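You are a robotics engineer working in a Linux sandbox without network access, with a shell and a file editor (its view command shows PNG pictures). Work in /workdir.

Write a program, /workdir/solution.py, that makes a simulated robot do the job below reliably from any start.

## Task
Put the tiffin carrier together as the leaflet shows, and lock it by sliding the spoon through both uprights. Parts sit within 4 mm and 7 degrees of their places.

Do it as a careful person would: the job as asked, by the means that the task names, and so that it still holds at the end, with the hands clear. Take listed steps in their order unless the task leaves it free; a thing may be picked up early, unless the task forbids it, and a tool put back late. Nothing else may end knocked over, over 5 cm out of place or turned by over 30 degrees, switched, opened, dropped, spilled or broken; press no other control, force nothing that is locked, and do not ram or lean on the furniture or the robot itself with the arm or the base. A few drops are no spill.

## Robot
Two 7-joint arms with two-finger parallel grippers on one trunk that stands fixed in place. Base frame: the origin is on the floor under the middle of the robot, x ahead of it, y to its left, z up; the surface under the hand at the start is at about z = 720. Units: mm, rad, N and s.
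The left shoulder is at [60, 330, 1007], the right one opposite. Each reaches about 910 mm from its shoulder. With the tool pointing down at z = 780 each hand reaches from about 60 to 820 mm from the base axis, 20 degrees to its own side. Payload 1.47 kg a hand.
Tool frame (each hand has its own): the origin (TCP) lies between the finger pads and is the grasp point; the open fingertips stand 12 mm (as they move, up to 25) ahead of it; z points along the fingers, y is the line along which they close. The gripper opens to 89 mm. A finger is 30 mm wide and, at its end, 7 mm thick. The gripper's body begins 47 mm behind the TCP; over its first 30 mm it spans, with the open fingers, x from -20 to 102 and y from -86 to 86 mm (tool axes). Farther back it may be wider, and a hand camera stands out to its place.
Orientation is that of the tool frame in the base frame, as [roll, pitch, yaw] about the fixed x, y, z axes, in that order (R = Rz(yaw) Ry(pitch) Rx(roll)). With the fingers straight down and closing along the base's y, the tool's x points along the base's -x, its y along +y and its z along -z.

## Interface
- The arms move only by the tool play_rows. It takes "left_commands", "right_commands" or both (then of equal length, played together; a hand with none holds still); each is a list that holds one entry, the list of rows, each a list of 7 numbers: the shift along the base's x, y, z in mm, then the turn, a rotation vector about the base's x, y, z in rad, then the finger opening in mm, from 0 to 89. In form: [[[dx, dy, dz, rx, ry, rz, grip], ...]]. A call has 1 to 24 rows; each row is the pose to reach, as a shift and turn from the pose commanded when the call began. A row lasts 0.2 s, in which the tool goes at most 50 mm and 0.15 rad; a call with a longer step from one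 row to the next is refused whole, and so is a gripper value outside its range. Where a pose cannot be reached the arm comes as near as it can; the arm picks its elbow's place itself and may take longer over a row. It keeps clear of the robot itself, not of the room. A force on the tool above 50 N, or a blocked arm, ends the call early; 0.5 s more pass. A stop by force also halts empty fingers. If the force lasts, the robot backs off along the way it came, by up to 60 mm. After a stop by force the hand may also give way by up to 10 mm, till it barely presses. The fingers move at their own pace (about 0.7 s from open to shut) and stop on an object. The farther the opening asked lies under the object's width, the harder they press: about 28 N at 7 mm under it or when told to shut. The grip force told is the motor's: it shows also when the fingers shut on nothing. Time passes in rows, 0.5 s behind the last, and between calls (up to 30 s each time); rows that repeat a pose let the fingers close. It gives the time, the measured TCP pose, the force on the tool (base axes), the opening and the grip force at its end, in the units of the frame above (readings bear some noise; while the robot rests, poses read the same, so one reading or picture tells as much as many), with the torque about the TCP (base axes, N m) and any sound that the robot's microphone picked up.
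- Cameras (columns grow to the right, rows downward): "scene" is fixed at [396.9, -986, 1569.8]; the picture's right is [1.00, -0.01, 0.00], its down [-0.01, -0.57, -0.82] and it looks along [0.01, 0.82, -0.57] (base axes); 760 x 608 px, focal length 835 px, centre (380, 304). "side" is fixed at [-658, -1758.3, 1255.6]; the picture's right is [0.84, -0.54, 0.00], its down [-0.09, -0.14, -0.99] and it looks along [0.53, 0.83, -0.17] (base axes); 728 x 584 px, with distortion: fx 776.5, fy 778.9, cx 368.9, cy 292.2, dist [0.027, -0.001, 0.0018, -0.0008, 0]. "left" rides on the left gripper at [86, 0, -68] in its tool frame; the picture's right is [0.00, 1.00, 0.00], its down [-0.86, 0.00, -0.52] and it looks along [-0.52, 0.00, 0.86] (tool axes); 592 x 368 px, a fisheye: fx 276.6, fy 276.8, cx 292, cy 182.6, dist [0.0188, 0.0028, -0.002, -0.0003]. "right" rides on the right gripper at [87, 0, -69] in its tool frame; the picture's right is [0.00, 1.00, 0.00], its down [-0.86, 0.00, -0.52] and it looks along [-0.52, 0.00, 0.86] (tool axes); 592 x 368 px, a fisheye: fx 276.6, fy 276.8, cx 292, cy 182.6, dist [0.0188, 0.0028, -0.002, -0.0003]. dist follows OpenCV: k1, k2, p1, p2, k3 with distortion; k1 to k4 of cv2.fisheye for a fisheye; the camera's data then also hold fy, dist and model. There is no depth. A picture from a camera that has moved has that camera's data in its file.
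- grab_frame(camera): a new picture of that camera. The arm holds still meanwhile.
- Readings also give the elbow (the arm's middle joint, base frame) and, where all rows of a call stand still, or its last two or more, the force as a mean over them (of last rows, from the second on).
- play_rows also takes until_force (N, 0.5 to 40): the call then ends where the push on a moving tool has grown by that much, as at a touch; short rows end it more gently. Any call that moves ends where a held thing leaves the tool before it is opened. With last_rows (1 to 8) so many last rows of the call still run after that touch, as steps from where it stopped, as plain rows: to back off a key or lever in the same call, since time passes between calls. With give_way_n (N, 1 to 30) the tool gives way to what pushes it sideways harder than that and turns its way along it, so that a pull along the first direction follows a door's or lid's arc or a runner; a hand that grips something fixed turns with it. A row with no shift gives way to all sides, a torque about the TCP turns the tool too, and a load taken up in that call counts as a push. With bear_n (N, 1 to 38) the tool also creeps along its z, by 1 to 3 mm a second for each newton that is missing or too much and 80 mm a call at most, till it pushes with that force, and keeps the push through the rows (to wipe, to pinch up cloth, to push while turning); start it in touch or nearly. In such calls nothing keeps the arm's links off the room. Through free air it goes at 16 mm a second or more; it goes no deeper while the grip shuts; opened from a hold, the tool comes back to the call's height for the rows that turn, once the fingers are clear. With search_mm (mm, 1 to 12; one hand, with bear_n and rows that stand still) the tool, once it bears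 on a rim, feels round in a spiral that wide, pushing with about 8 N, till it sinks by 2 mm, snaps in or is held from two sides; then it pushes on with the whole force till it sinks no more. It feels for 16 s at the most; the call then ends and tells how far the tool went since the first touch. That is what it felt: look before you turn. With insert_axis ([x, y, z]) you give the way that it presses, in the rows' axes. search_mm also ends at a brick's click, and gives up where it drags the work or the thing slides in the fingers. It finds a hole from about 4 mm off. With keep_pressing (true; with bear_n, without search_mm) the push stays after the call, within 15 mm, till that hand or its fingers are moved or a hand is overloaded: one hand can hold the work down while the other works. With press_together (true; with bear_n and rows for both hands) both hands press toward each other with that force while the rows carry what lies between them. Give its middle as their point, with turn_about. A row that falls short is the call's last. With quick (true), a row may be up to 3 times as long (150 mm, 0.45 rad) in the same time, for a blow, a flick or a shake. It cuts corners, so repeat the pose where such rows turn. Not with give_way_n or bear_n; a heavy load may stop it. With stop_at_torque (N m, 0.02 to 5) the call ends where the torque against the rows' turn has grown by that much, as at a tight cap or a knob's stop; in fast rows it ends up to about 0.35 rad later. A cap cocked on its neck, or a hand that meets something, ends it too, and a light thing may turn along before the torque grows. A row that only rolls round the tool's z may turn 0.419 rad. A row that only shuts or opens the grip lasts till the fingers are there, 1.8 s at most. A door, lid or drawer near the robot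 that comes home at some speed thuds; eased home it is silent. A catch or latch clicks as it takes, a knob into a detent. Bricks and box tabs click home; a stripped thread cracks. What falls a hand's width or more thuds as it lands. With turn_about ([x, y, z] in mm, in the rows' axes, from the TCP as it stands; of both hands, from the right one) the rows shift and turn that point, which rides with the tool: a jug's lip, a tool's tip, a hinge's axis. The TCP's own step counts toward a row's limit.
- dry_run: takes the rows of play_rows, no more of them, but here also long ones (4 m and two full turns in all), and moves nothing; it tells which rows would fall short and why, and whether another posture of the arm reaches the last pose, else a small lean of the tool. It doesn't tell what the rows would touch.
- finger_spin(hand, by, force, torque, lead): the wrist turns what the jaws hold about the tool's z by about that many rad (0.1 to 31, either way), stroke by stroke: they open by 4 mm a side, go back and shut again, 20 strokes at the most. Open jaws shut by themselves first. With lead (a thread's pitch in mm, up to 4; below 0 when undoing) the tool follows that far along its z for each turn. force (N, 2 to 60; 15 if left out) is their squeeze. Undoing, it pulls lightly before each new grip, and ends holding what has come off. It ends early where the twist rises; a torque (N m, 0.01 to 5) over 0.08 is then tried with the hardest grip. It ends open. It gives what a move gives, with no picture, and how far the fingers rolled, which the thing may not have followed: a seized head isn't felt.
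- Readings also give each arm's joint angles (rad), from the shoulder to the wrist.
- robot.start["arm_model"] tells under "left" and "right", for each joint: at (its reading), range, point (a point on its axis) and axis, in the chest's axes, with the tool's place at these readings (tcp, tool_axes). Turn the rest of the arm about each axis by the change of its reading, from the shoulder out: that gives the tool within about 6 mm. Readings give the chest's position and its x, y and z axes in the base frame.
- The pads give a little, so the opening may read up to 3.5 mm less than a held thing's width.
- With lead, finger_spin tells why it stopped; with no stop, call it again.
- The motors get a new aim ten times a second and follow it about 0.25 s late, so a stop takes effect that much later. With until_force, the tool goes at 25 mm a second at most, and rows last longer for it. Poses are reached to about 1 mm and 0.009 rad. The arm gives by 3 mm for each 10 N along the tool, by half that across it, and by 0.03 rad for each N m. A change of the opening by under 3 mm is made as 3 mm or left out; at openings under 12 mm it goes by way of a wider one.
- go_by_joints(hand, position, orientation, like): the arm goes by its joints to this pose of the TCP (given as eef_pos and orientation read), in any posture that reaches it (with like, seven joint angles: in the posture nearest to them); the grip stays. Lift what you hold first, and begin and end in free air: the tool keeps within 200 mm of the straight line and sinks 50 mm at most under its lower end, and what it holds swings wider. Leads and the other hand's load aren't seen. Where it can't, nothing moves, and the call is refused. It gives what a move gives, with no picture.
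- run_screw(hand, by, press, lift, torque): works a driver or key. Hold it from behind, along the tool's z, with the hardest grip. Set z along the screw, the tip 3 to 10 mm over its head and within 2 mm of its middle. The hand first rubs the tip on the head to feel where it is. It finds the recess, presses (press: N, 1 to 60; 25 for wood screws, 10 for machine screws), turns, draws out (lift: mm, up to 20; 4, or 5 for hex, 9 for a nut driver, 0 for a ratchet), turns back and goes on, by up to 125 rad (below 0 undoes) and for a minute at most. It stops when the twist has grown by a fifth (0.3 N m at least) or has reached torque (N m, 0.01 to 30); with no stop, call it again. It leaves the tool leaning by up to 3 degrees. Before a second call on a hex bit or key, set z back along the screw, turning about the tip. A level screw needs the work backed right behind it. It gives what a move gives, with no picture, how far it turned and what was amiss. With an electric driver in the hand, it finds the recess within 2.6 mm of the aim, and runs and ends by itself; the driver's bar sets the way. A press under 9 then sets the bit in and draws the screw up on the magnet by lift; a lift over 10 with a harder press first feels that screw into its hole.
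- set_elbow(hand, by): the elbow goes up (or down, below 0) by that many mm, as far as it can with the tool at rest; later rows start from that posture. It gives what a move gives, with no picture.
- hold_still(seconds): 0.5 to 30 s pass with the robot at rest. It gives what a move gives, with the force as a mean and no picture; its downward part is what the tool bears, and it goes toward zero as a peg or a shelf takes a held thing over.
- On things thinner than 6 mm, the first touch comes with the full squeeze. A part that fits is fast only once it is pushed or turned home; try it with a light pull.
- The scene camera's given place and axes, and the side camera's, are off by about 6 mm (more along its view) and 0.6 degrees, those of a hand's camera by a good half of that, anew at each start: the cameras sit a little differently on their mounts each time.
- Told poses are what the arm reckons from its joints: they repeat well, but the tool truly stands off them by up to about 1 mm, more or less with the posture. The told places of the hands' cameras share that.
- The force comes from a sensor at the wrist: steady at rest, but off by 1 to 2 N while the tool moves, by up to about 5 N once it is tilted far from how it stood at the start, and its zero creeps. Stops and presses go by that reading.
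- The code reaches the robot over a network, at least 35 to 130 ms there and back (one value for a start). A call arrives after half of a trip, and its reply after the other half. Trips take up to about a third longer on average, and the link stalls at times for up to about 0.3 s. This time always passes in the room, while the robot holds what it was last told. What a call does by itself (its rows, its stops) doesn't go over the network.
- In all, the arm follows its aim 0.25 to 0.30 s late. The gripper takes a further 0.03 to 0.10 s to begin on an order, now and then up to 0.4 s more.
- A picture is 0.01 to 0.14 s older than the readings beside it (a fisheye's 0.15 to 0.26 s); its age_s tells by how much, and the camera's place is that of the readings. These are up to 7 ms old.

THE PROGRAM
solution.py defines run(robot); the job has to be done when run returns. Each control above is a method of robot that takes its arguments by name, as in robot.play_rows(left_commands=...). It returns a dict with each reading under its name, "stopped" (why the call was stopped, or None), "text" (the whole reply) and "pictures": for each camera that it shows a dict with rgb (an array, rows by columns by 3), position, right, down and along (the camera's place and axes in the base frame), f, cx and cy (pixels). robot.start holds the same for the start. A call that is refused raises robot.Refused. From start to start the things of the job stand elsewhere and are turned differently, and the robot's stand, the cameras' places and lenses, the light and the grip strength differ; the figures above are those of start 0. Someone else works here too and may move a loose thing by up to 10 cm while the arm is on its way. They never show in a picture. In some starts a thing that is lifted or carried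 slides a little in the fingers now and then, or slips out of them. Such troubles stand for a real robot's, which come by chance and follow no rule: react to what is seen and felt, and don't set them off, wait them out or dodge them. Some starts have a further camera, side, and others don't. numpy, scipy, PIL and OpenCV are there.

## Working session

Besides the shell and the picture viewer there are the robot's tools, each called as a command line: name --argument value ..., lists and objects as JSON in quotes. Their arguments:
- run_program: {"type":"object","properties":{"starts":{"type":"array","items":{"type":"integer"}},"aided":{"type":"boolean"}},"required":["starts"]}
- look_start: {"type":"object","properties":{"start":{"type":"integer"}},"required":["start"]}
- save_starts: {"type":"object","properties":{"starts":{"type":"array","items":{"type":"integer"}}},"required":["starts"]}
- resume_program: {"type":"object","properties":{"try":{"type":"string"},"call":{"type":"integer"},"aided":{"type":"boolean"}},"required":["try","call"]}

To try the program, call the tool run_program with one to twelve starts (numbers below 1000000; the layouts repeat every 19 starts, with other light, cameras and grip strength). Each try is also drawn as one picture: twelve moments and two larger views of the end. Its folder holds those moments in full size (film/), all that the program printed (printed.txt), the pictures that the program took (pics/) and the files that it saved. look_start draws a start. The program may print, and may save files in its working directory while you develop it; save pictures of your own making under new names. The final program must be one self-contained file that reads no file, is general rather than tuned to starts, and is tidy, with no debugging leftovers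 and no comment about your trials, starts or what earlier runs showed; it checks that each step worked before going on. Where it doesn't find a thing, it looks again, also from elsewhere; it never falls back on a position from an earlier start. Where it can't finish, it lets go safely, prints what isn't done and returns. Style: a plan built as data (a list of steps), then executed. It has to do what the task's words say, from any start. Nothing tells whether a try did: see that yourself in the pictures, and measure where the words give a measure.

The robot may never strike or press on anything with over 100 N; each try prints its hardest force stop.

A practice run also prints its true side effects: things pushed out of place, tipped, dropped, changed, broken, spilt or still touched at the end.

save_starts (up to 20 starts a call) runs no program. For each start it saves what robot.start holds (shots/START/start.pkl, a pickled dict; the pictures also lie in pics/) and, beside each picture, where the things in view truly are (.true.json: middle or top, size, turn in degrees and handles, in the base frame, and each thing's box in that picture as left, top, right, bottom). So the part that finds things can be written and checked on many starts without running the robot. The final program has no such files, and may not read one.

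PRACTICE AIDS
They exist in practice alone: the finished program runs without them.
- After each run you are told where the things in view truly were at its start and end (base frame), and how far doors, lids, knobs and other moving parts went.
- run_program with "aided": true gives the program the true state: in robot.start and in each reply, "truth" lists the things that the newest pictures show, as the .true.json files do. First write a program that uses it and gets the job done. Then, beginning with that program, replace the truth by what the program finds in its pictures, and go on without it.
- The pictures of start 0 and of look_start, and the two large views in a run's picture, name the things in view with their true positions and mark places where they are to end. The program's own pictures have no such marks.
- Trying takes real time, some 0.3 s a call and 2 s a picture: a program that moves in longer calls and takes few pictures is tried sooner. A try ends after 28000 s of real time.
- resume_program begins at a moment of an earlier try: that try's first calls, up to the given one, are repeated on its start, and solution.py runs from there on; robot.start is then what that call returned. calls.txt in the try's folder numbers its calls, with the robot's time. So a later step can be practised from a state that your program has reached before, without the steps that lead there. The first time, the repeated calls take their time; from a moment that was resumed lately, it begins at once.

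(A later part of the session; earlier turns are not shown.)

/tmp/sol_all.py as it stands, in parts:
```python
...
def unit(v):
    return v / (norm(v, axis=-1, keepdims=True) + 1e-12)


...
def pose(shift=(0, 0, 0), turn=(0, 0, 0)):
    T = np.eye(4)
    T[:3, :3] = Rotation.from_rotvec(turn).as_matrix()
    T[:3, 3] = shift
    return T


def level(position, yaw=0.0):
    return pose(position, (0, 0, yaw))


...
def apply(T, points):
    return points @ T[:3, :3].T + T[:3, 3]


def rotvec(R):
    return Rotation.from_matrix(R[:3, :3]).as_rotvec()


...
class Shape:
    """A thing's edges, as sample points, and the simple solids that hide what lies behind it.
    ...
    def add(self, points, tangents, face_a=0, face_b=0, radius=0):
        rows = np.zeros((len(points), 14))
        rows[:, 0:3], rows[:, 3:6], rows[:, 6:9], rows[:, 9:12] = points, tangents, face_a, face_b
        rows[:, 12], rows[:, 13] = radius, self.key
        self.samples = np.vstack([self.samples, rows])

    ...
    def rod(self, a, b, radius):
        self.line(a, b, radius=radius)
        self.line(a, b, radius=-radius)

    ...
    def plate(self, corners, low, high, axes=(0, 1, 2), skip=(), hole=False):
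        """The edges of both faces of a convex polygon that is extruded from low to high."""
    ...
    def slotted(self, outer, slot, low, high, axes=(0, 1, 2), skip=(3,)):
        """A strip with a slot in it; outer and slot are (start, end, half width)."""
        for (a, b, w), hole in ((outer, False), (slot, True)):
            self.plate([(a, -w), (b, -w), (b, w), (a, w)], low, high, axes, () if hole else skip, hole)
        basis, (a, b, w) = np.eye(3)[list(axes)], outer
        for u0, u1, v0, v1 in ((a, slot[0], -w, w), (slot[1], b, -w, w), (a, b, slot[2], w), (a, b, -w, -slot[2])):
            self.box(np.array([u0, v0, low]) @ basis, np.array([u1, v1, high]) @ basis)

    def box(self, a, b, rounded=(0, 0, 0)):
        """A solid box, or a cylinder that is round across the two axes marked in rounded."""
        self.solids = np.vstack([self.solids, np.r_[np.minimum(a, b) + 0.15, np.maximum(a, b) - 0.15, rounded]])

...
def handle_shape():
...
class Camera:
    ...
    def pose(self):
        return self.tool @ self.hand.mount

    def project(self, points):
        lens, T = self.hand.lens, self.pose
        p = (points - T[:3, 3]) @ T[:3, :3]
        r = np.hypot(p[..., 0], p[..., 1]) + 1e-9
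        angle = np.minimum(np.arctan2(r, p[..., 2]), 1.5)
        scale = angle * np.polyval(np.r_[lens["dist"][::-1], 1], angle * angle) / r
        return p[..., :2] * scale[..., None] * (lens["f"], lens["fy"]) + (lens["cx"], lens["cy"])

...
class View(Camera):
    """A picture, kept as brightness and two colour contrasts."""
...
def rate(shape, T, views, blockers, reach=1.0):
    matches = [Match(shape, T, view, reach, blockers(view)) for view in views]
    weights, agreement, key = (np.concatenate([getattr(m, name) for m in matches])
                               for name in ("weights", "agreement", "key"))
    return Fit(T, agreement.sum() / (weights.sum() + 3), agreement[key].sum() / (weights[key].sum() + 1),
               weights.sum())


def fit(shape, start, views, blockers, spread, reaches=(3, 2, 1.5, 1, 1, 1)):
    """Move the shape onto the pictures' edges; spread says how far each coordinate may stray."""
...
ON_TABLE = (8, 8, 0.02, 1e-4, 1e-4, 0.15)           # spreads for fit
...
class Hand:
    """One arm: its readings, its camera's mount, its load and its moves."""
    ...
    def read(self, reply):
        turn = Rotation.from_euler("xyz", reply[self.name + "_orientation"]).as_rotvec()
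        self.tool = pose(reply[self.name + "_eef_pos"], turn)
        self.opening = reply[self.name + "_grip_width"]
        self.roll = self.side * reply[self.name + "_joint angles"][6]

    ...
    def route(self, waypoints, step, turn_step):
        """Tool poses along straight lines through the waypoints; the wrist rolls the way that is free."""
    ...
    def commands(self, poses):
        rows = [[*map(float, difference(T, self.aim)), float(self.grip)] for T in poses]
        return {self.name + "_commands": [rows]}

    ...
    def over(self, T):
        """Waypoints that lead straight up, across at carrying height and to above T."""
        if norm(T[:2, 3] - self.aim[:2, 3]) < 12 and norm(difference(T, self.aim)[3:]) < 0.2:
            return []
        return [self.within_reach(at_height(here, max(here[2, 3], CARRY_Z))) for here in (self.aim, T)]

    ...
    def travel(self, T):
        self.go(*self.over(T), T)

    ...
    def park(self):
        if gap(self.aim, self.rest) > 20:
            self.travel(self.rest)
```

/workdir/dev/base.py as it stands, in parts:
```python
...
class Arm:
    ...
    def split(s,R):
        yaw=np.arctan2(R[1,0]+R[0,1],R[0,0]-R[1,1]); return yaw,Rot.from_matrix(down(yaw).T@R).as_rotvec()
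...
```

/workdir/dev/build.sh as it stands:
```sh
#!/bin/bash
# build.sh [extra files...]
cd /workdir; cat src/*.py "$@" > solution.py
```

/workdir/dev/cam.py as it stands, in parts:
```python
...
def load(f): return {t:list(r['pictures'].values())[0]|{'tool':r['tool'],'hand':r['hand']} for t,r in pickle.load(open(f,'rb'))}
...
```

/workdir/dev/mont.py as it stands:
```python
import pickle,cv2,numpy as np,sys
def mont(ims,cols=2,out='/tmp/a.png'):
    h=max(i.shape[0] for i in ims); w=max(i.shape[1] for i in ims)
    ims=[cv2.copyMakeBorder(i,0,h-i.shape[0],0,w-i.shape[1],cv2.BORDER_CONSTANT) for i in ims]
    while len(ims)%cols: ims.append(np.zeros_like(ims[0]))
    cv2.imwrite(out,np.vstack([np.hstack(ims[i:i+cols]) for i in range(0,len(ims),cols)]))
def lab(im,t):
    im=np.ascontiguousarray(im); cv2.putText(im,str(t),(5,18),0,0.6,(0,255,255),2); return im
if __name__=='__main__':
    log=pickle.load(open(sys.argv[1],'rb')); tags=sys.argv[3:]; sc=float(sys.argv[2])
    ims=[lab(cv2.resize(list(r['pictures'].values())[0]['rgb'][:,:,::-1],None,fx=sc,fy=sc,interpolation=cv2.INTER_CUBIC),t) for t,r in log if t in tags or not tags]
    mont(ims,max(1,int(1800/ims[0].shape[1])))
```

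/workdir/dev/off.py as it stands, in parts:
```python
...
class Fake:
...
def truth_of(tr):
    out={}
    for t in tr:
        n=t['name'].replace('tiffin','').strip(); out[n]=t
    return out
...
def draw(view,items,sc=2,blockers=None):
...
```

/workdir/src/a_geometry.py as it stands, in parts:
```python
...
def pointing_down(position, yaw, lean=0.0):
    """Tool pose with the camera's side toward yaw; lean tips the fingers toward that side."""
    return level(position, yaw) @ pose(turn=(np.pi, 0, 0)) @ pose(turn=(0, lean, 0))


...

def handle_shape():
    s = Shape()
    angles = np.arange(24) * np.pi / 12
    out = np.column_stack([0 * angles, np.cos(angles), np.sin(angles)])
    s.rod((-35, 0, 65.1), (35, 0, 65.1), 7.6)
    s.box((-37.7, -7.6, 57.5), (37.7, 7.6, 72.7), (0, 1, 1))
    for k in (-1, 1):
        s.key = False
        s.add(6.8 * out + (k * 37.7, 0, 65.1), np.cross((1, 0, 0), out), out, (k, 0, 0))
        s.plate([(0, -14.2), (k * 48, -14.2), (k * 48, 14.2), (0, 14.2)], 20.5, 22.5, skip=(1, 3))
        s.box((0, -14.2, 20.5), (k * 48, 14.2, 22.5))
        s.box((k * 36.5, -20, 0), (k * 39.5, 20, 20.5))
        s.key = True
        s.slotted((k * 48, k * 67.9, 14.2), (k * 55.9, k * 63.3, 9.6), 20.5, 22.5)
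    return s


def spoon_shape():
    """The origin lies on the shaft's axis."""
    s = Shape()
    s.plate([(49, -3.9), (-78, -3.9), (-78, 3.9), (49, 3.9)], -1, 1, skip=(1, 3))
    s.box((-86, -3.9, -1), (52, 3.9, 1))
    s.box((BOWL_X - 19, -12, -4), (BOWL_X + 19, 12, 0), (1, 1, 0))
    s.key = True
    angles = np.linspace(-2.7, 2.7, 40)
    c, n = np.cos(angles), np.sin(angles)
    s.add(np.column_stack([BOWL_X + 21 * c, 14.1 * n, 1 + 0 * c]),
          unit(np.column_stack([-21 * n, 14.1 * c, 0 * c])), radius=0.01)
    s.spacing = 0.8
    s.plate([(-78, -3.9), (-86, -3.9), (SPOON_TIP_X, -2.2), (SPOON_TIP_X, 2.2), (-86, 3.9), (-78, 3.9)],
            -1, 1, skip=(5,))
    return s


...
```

View /tmp/a.png

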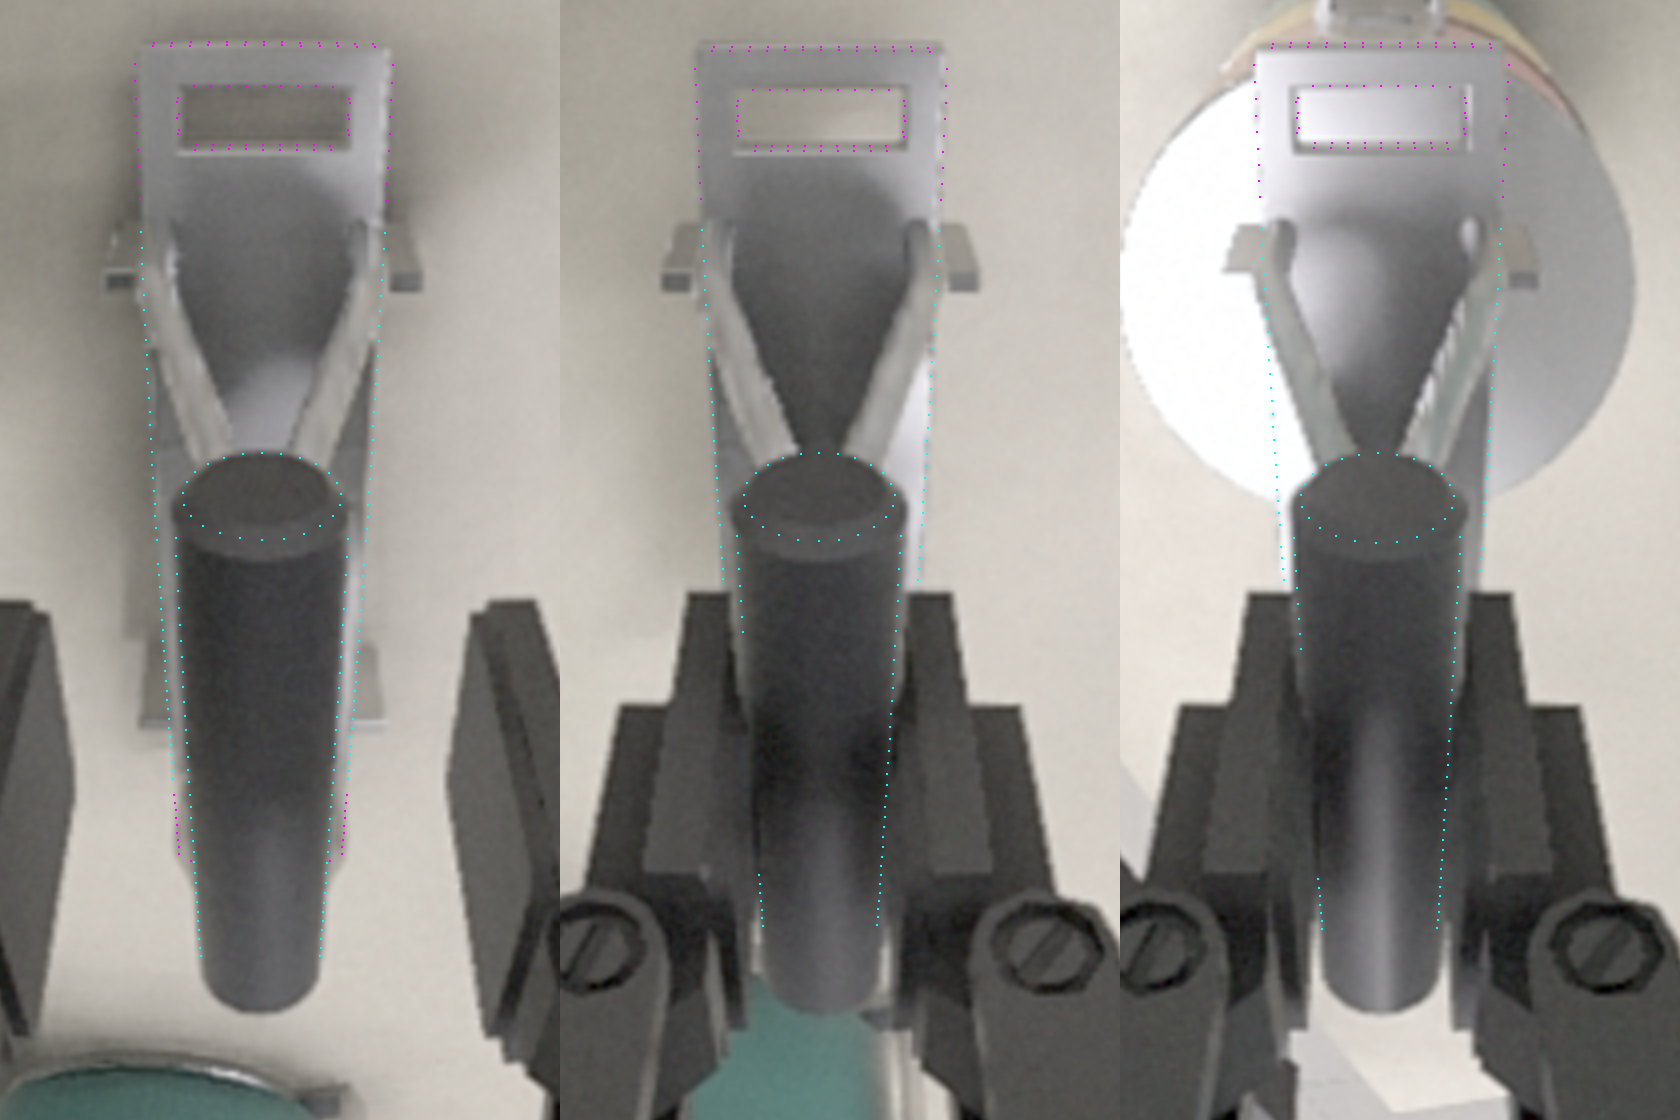

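```bash
cd /workdir; cat > dev/t_handle.py <<'EOF'
import sys; sys.path.insert(0,'/workdir/dev')
from off import *
EYE={0:{'left':[-2.8,-2.3,-12.1,-.0036,.0007,.0004],'right':[1.3,-1.05,-3.3,.0017,.0016,.0015]},12:{'left':[4.5,-.95,-.2,-.0004,.0009,-.0037],'right':[.9,.7,3.9,-.0067,-.0054,-.0009]}}
def get(n,name,run=None,tags=None):
    start=pickle.load(open(f'shots/{n}/start.pkl','rb')); log=pickle.load(open(run or f'runs/005_start{n}/log.pkl','rb'))
    hands={k:Hand(Fake(start),k) for k in ('left','right')}
    for k,e in EYE[n].items(): hands[k].mount=hands[k].told_mount@pose(e[:3],e[3:])
    out=[]
    for tag,r in log:
        if name not in tag or (tags and tag not in tags): continue
        h=hands[r['hand']]; pic=r['pictures'][h.name]
        h.tool=pose(r['tool'][0],rotvec(r['tool'][1])); h.opening=pic['width']; t=truth_of(r['truth'])[name]
        T=level((*t['centre'][:2],t['foot_top_z'][0] if name!='spoon' else t['centre'][2]+1.6),np.radians(t['yaw'])); out.append((tag,View(h,pic['rgb']),T))
    return out
def crop(v,shape,T,sc=4,w=150,g=.6,show=True):
    rgb=v.rgb; v.rgb=(255*(v.rgb/255.)**g).astype(np.uint8)
    im=draw(v,[(shape,T)] if show else [],sc,lambda v:v.own); v.rgb=rgb
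    c=(v.project(apply(T,shape.samples[:,:3]).mean(0))*sc).astype(int); im=cv2.copyMakeBorder(im,*[w*sc]*4,cv2.BORDER_CONSTANT)
    return im[c[1]+w*sc//2:c[1]+3*w*sc//2,c[0]+w*sc//2:c[0]+3*w*sc//2]
if __name__=='__main__':
    s=handle_shape(); ims=[]
    for n in (0,12):
        d=get(n,'handle'); print([t for t,_,_ in d])
        f=fit(s,d[0][2],[v for _,v,_ in d],lambda v:v.own,ON_TABLE); print(f.score,f.key_score)
        ims+=[lab(crop(v,s,f.pose,3,200),t) for t,v,_ in d]
    mont(ims[:9],3)
EOF
python3 dev/t_handle.py
```

```text
['right_handle_0', 'right_handle_1', 'right_handle_2', 'right_handle_3', 'right_handle_4']
0.6770417047342381 0.5720638734157087
['right_handle_0', 'right_handle_1', 'right_handle_2', 'right_handle_3', 'right_handle_4']
0.6736978404458481 0.6113312007521154
```

View /tmp/a.png

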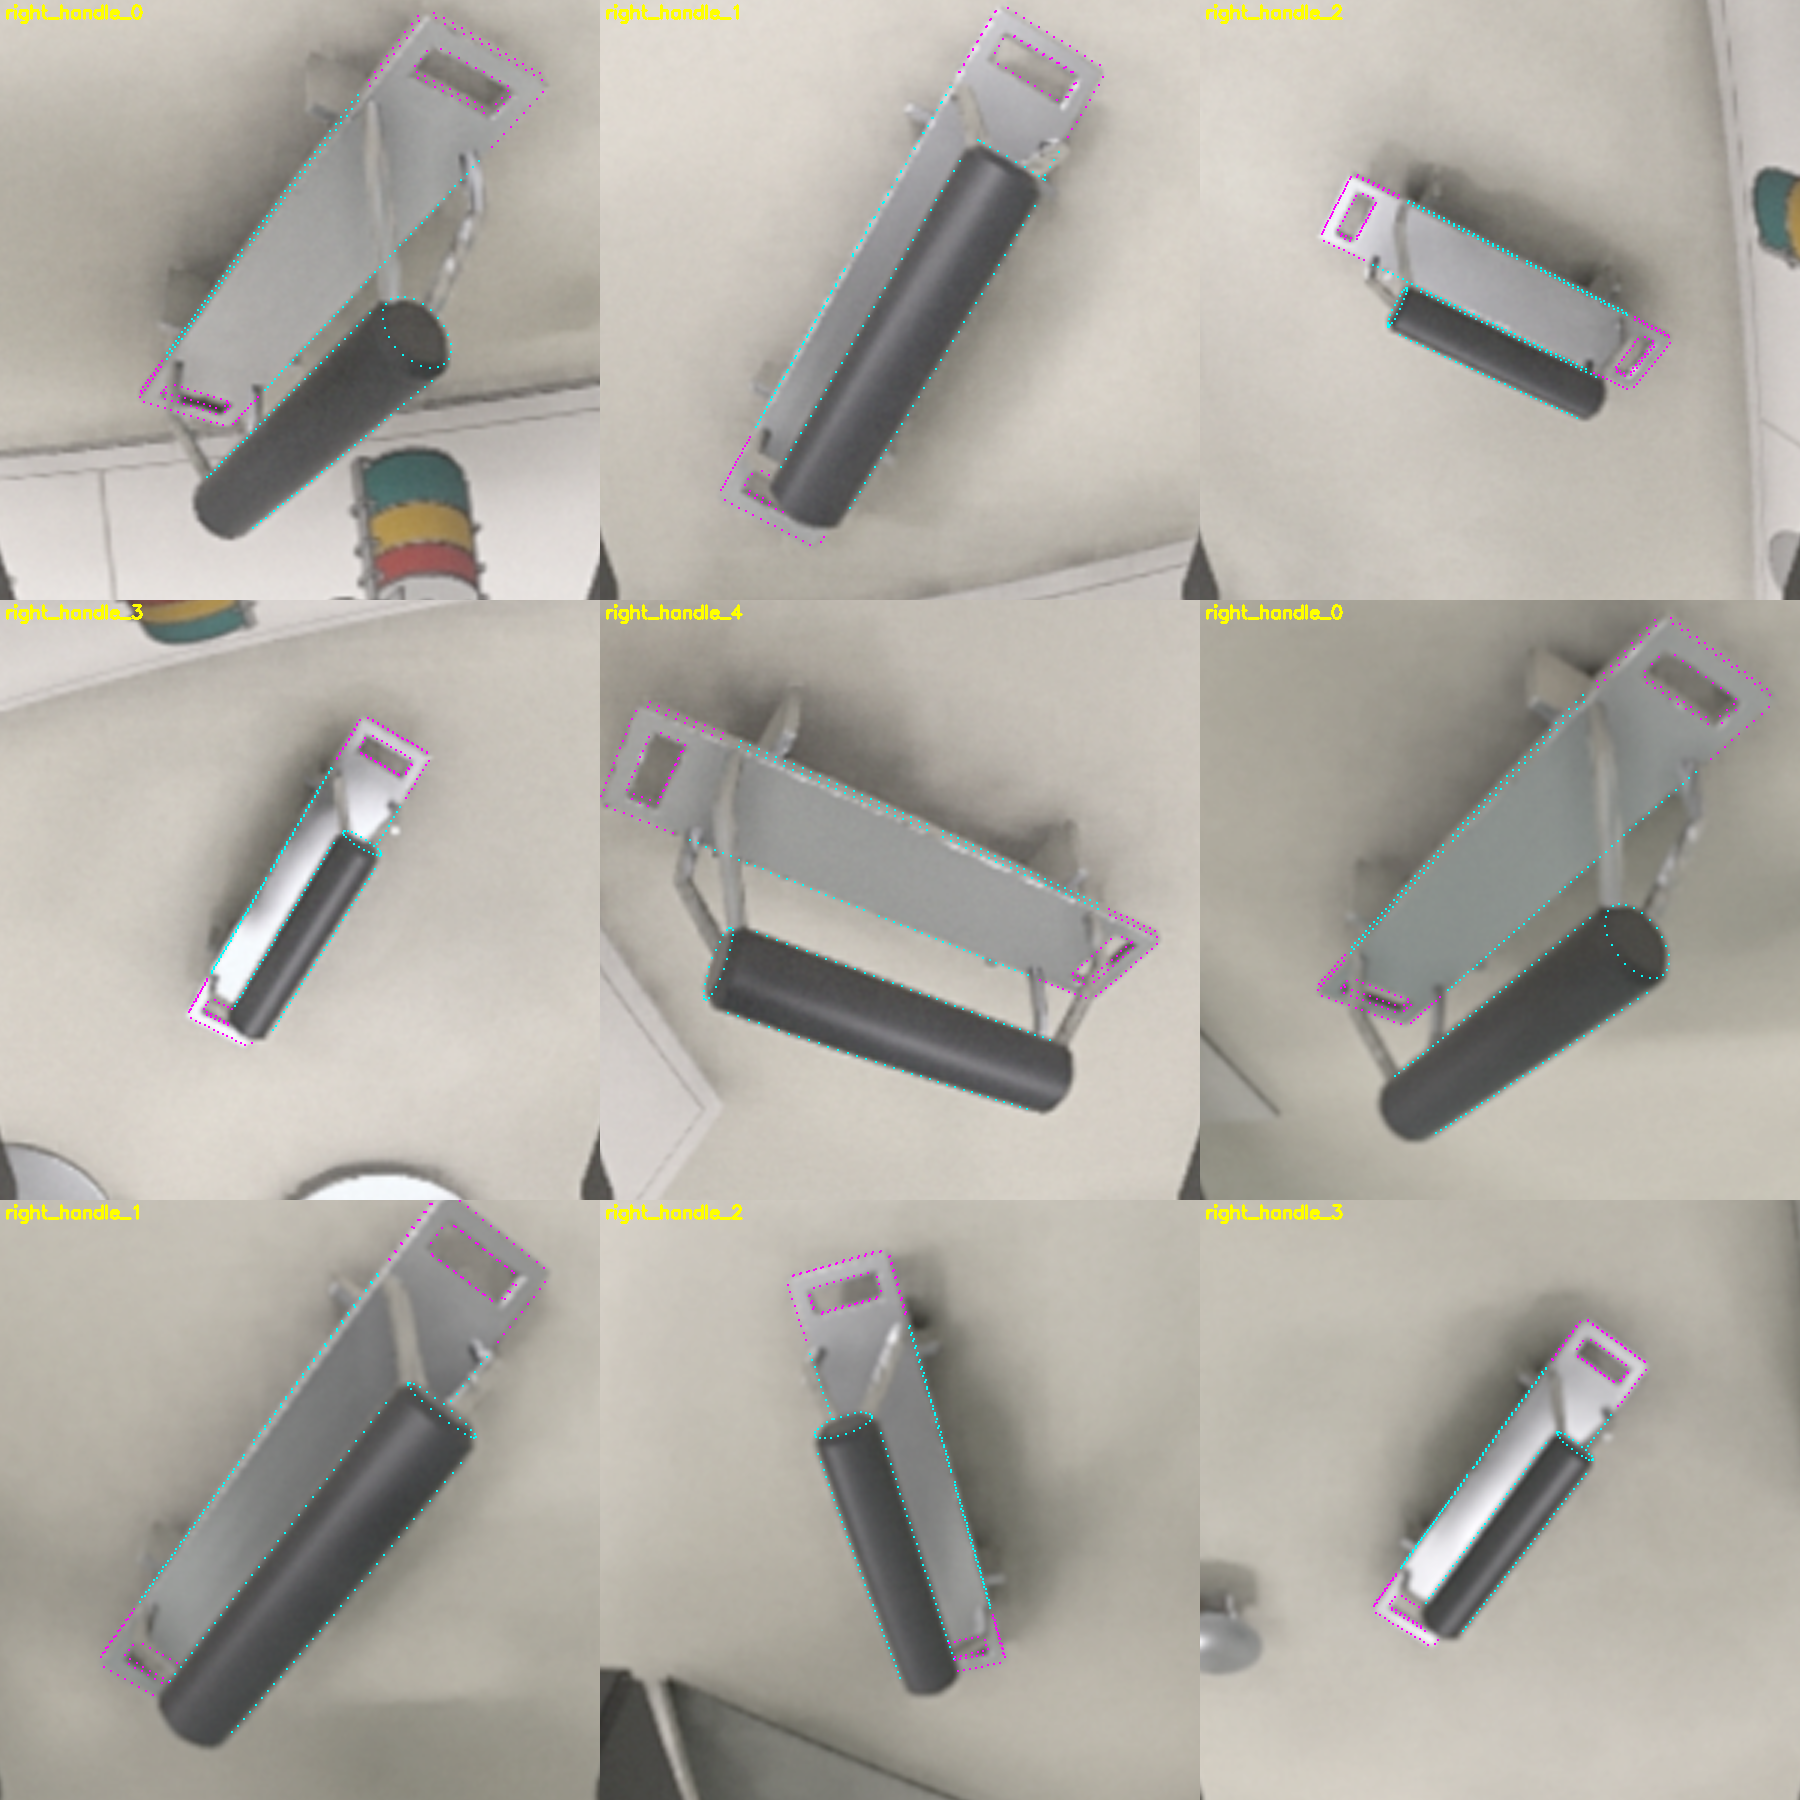

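```bash
cd /workdir; cat > dev/t_handle2.py <<'EOF'
import sys; sys.path.insert(0,'/workdir/dev')
from t_handle import *
P=dict(gr=7.9,gz=65.1,gx=36.3,ex=37.9,er=6.4,sx=44,sy=12,sz=35,tx=35,ty=3,tz=59,sr=1.7,fx=33,fw=20,fz=20.5,px=67.9,pw=14.2,lo=20.5,hi=22.5,s0=55.9,s1=63.3,sw=9.6)
def shape(P):
    globals().update(P)
    s = Shape()
    angles = np.arange(24) * np.pi / 12
    out = np.column_stack([0 * angles, np.cos(angles), np.sin(angles)])
    s.rod((-gx, 0, gz), (gx, 0, gz), gr)
    s.box((-gx, -gr+.3, gz-gr+.3), (gx, gr-.3, gz+gr-.3), (0, 1, 1))
    for k in (-1, 1):
        s.key = False
        chamfer = unit(out + (k, 0, 0))
        s.add(gr * out + (k * gx, 0, gz), np.cross((1, 0, 0), out), out, chamfer)
        s.add(er * out + (k * ex, 0, gz), np.cross((1, 0, 0), out), chamfer, (k, 0, 0))
        s.plate([(0, -pw), (k * 48, -pw), (k * 48, pw), (0, pw)], lo, hi, skip=(1, 3))
        s.box((0, -pw, lo), (k * 48, pw, hi))
        s.plate([(0,-fw),(fz,-fw),(fz,fw),(0,fw)],k*(fx-1.2),k*(fx+1.2),(2,1,0),skip=(3,))
        s.box((k * (fx-1.2), -fw, 0), (k * (fx+1.2), fw, fz))
        for j in (-1,1):
            s.rod((k*sx,j*sy,hi),(k*sx,j*sy,sz),sr); s.rod((k*sx,j*sy,sz),(k*tx,j*ty,tz),sr)
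        s.key = True
        s.slotted((k * 48, k * px, pw), (k * s0, k * s1, sw), lo, hi)
    return s
bl=lambda v:v.own
groups=[get(0,'handle'),get(12,'handle'),get(0,'handle','runs/007_start0/log.pkl',['handle_above','handle_down','handle_closed'])]
Ts=[g[0][2] for g in groups]
def sc(P,reach): 
    s=shape(P); return np.mean([rate(s,T,[v for _,v,_ in g],bl,reach).score for g,T in zip(groups,Ts)])
for it,(reach,step) in enumerate(((3,1.5),(2,.8),(1.3,.4),(1,.2))):
    s=shape(P); Ts=[fit(s,T,[v for _,v,_ in g],bl,ON_TABLE).pose for g,T in zip(groups,Ts)]
    best=sc(P,reach)
    for k in P:
        if it<2 and k not in 'sx sy sz tx ty tz fx fw'.split(): continue
        for d in (step,-step):
            for _ in range(5):
                Q=dict(P); Q[k]+=d; x=sc(Q,reach)
                if x>best: best,P=x,Q
                else: break
    print(it,best,{k:round(v,1) for k,v in P.items()},flush=True)
s=shape(P)
mont([lab(crop(v,s,T,3,200),t) for g,T in zip(groups,Ts) for t,v,_ in g if t[-1] in '04nd'],3)
EOF
time python3 dev/t_handle2.py
```

```text
0 0.7620471167883484 {'gr': 7.9, 'gz': 65.1, 'gx': 36.3, 'ex': 37.9, 'er': 6.4, 'sx': 45.5, 'sy': 12, 'sz': 36.5, 'tx': 36.5, 'ty': 4.5, 'tz': 57.5, 'sr': 1.7, 'fx': 37.5, 'fw': 20, 'fz': 20.5, 'px': 67.9, 'pw': 14.2, 'lo': 20.5, 'hi': 22.5, 's0': 55.9, 's1': 63.3, 'sw': 9.6}
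1 0.7310970125340067 {'gr': 7.9, 'gz': 65.1, 'gx': 36.3, 'ex': 37.9, 'er': 6.4, 'sx': 46.3, 'sy': 11.2, 'sz': 38.1, 'tx': 37.3, 'ty': 4.5, 'tz': 57.5, 'sr': 1.7, 'fx': 38.3, 'fw': 19.2, 'fz': 20.5, 'px': 67.9, 'pw': 14.2, 'lo': 20.5, 'hi': 22.5, 's0': 55.9, 's1': 63.3, 'sw': 9.6}
2 0.6790053780257356 {'gr': 7.9, 'gz': 65.1, 'gx': 35.9, 'ex': 37.5, 'er': 6.4, 'sx': 45.9, 'sy': 11.2, 'sz': 38.1, 'tx': 37.3, 'ty': 4.5, 'tz': 57.5, 'sr': 1.7, 'fx': 37.9, 'fw': 19.6, 'fz': 19.3, 'px': 67.9, 'pw': 14.2, 'lo': 21.3, 'hi': 22.5, 's0': 55.9, 's1': 63.3, 'sw': 9.6}
3 0.6499637351924833 {'gr': 7.7, 'gz': 65.1, 'gx': 35.9, 'ex': 37.5, 'er': 6.4, 'sx': 45.9, 'sy': 11.4, 'sz': 37.9, 'tx': 37.3, 'ty': 4.5, 'tz': 57.1, 'sr': 1.9, 'fx': 37.9, 'fw': 19.8, 'fz': 19.1, 'px': 68.1, 'pw': 14.0, 'lo': 22.1, 'hi': 22.7, 's0': 55.9, 's1': 63.3, 'sw': 9.6}
real	0m15.902s
user	0m15.924s
sys	0m0.156s
```

View /tmp/a.png

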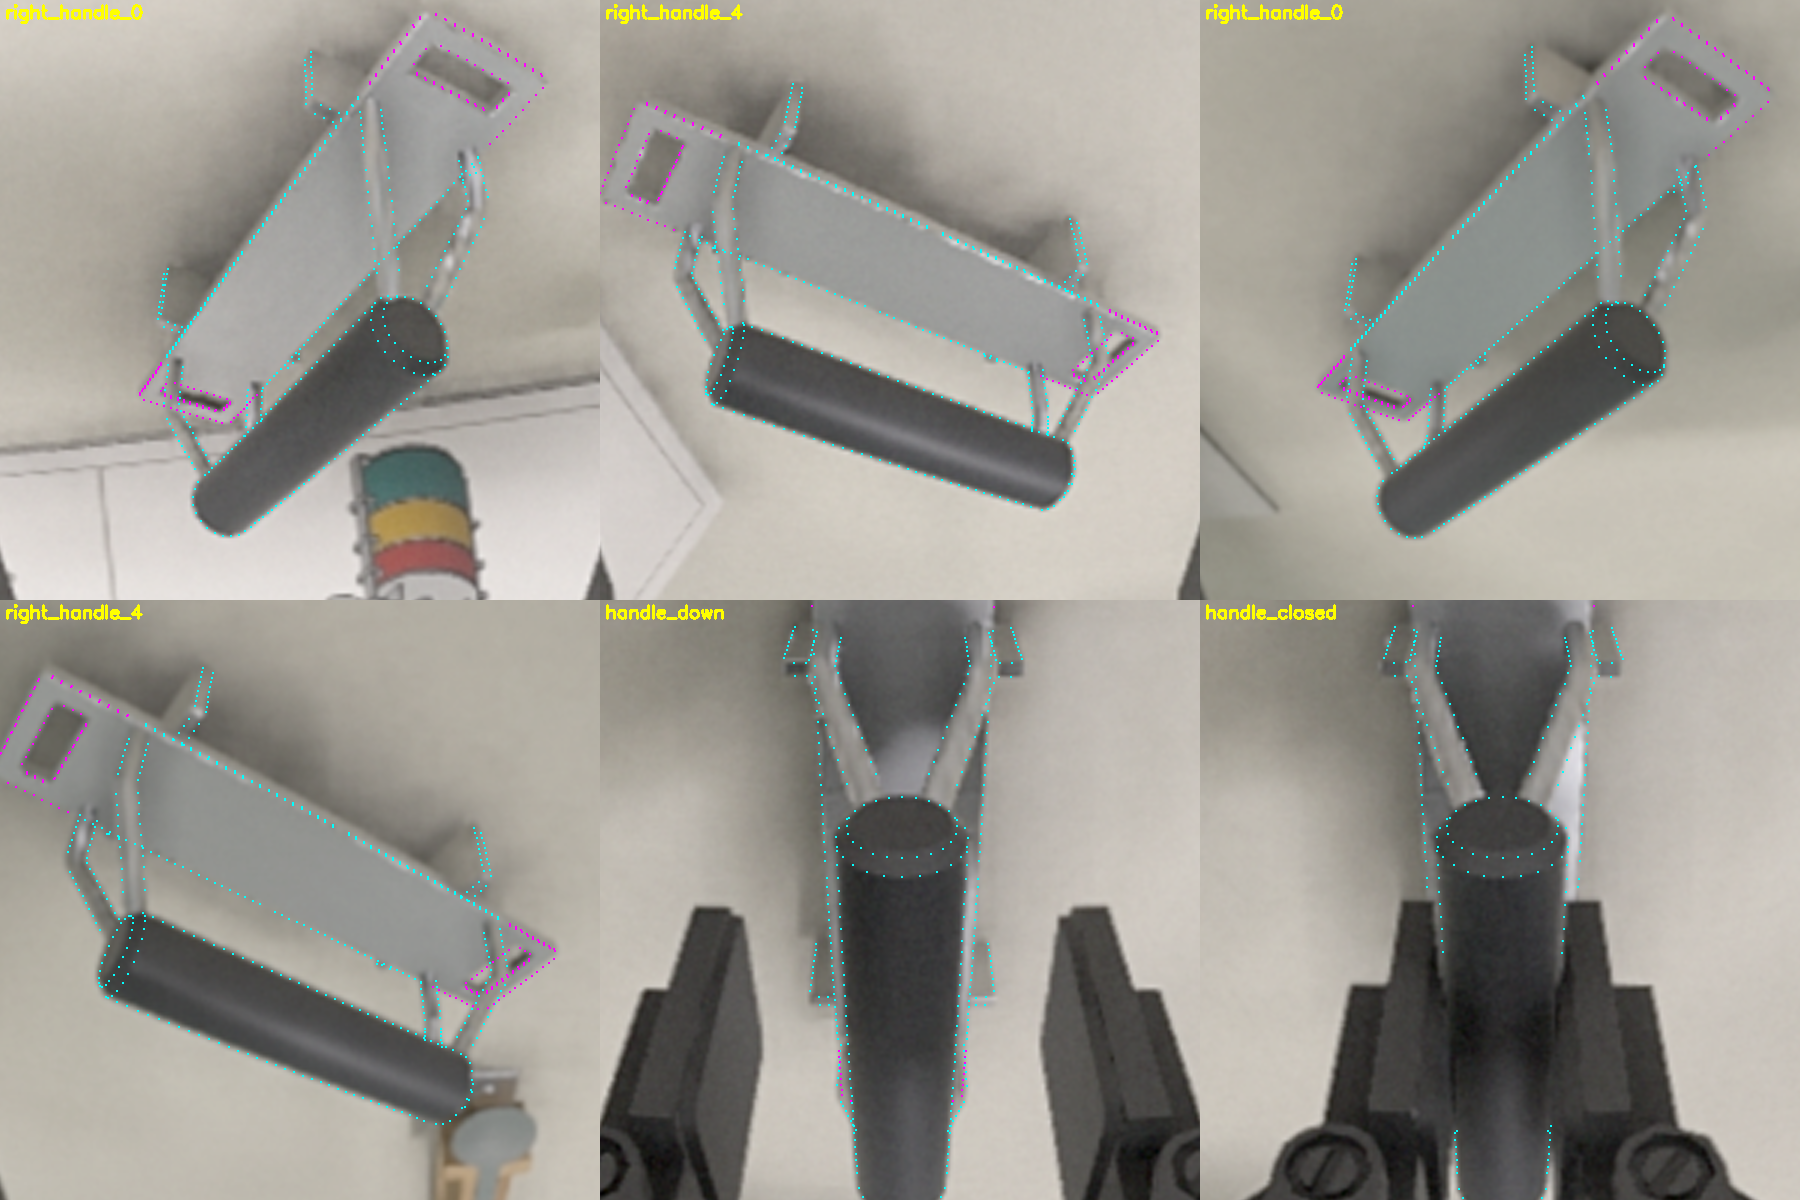

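```bash
cd /workdir; python3 - <<'EOF'
s=open('src/a_geometry.py').read()
a=s.index("def handle_shape"); b=s.index("def spoon_shape")
s=s[:a]+'''def handle_shape():
    s = Shape()
    angles = np.arange(24) * np.pi / 12
    out = np.column_stack([0 * angles, np.cos(angles), np.sin(angles)])
    s.rod((-36, 0, 65.1), (36, 0, 65.1), 7.8)
    s.box((-36, -7.5, 57.6), (36, 7.5, 72.6), (0, 1, 1))
    for k in (-1, 1):
        s.key = False
        around, chamfer = np.cross((1, 0, 0), out), unit(out + (k, 0, 0))
        s.add(7.8 * out + (k * 35.9, 0, 65.1), around, out, chamfer)
        s.add(6.4 * out + (k * 37.5, 0, 65.1), around, chamfer, (k, 0, 0))
        for j in (-1, 1):
            s.rod((k * 45.9, j * 11.4, 22.6), (k * 45.9, j * 11.4, 37.9), 1.9)
            s.rod((k * 45.9, j * 11.4, 37.9), (k * 37.3, j * 4.5, 57.1), 1.9)
        s.plate([(0, -14.1), (k * 48, -14.1), (k * 48, 14.1), (0, 14.1)], 20.6, 22.6, skip=(1, 3))
        s.box((0, -14.1, 20.6), (k * 48, 14.1, 22.6))
        s.plate([(0, -19.8), (19.5, -19.8), (19.5, 19.8), (0, 19.8)], k * 36.7, k * 39.1, (2, 1, 0), skip=(3,))
        s.box((k * 36.7, -19.8, 0), (k * 39.1, 19.8, 19.5))
        s.key = True
        s.slotted((k * 48, k * 68, 14.1), (k * 55.9, k * 63.3, 9.6), 20.6, 22.6)
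    return s


'''+s[b:]
open('src/a_geometry.py','w').write(s)
EOF
python3 dev/t_hold.py | grep handle
cat > /tmp/exp.py <<'EOF'


SURVEY = {"left": [(400, 430, 225), (520, 330, 120), (480, 130, 290)], "right": [(400, -300, 135), (520, -200, 240), (480, 0, 70)]}
def run(robot):
    hands=[Hand(robot,n) for n in ('left','right')]; log=[]
    hands[1].park()
    for h in hands:
        for x,y,yaw in SURVEY[h.name]:
            T=pointing_down((x,y,1060),np.radians(yaw))
            for ts in (1.5,0.5):
                c=h.commands(h.route(h.over(T)+[T],2000,ts)[:24])
                try: r=robot.dry_run(**c)['text']
                except robot.Refused as e: r='REFUSED '+str(e)
                print(h.name,yaw,ts,np.round(np.array(list(c.values())[0][0])[:,5],1),r[:400])
            h.travel(T)
        h.park()
EOF
dev/build.sh /tmp/exp.py
```

```text
handle_above    [-1.22  0.38 -0.  ] [ 0.   -0.   -0.13] m 0.69 0.57 seen 331 t 0.05
handle_down     [-1.19  0.46  0.  ] [-0.   0.  -0.3] m 0.70 0.68 seen 362 t 0.05
handle_closed   [-1.04  0.91  0.07] [ 0.32 -0.16 -0.13] m 0.63 0.69 seen 245 t 0.05
handle_lift     [-1.9   0.87 -0.76] [0.31 0.26 0.28] m 0.63 0.70 seen 245 t 0.05
handle_hover    [-0.35 -0.29 -0.04] [-0.16  0.06 -0.17] m 0.56 0.54 seen 245 t 0.05 | frame [-0.75  1.12] -0.7 m 0.30 0.33 seen  20
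handle_tips     [-1.11 -2.02 -0.81] [-0.74  0.37 -0.21] m 0.56 0.61 seen 245 t 0.05 | frame [ 0.05 -0.16] 0.4 m 0.35 0.39 seen  19
handle_low      [-1.49 -0.3   0.61] [-0.23  0.19 -0.18] m 0.56 0.57 seen 239 t 0.05 | frame [-0.07 -0.14] 0.1 m 0.44 0.47 seen  29
handle_touch    [-0.97 -0.95 -0.46] [-0.4   0.33 -0.12] m 0.56 0.55 seen 238 t 0.05 | frame [-0.6   0.21] -0.8 m 0.41 0.43 seen  34
handle_open     [-0.75 -0.6  -0.32] [-0.21  0.18 -0.2 ] m 0.66 0.53 seen 356 t 0.06 | frame [-0.62  0.26] -0.8 m 0.40 0.42 seen  34
handle_out      [-1.33 -1.38 -1.1 ] [-0.44  0.21 -0.17] m 0.62 0.62 seen 312 t 0.06 | frame [-0.53 -0.03] -0.3 m 0.58 0.62 seen  23
```

run_program --starts '[1]' --aided true

```text
start 1: the program ran to its end; ended at 46 s after 25 calls; force stops 0; side effects: none; picture: runs/009_start1/film.png
truly, at the start (base frame, mm): tiffin frame middle [501.0, 103.0, 819.0], turned 149.0 degrees; deep tiffin tin middle [478.0, 272.0, 751.0], turned 75.0 degrees; medium tiffin tin middle [521.0, -256.0, 746.0], turned 128.0 degrees; shallow tiffin tin middle [479.0, 504.0, 741.0], turned 176.0 degrees; tiffin lid middle [421.0, -49.0, 733.0], turned 89.0 degrees; tiffin handle middle [574.0, -63.0, 756.0], turned -156.0 degrees; tiffin spoon middle [630.0, 251.0, 744.0], turned -90.0 degrees; leaflet middle [805.0, -202.0, 853.0], turned -85.0 degrees
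truly, at the end (base frame, mm): tiffin frame middle [501.0, 103.0, 819.0], turned 149.0 degrees; deep tiffin tin middle [478.0, 272.0, 751.0], turned 75.0 degrees; medium tiffin tin middle [521.0, -256.0, 746.0], turned 128.0 degrees; shallow tiffin tin middle [479.0, 504.0, 741.0], turned 176.0 degrees; tiffin lid middle [421.0, -49.0, 733.0], turned 89.0 degrees; tiffin handle middle [574.0, -63.0, 756.0], turned -156.0 degrees; tiffin spoon middle [630.0, 251.0, 744.0], turned -90.0 degrees
left 225 1.5 [0.  0.8 0.8] every row is in reach
left 225 0.5 [0.  0.4 0.8 0.8] every row is in reach
left 120 1.5 [ 0.   1.5  3.  -1.8 -1.8] left hand would fall short: row 4, 5 (row 4: joint 7 at its end (1 is at the shoulder); short by 2.0 mm and 0.175 rad; another posture of the arm reaches the last pose)
left 120 0.5 [ 0.   0.5  1.   1.5  2.   2.5  3.  -2.8 -2.3 -1.8 -1.8] left hand would fall short: row 8, 9, 10, 11 (row 8: joint 7 at its end (1 is at the shoulder); short by 3.0 mm and 1.134 rad; another posture of the arm reaches the last pose)
left 290 1.5 [ 0.  -1.1 -2.2  3.   3. ] left hand would fall short: row 4, 5 (row 4: joint 7 at its end (1 is at the shoulder); short by 19.0 mm and 1.449 rad; another posture of the arm reaches the last pose)
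left 290 0.5 [ 0.  -0.5 -0.9 -1.4 -1.9 -2.4 -2.8  3.   3. ] left hand would fall short: row 8, 9 (row 8: joint 7 at its end (1 is at the shoulder); short by 7.0 mm and 1.501 rad; another posture of the arm reaches the last pose)
right 135 1.5 [0. 1. 1.] every row is in reach
right 135 0.5 [0.  0.5 1.  1. ] every row is in reach
right 240 1.5 [ 0.  -1.5 -3.   1.8  1.8] every row is in reach
right 240 0.5 [ 0.  -0.5 -1.  -1.5 -2.  -2.5 -3.   2.8  2.3  1.8  1.8] right hand would fall short: row 8, 9, 10 (row 8: joint 7 at its end (1 is at the shoulder); short by 3.0 mm and 0.873 rad; another posture of the arm reaches the last pose)
right 70 1.5 [-0.   1.1  2.2 -3.  -3. ] right hand would fall short: row 4, 5 (row 4: joint 7 at its end (1 is at the shoulder); short by 24.0 mm and 1.868 rad; another posture of the arm reaches the last pose)
right 70 0.5 [-0.   0.5  0.9  1.4  1.9  2.4  2.8 -3.  -3. ] right hand would fall short: row 8, 9 (row 8: joint 7 at its end (1 is at the shoulder); short by 10.0 mm and 1.902 rad; another posture of the arm reaches the last pose)
```

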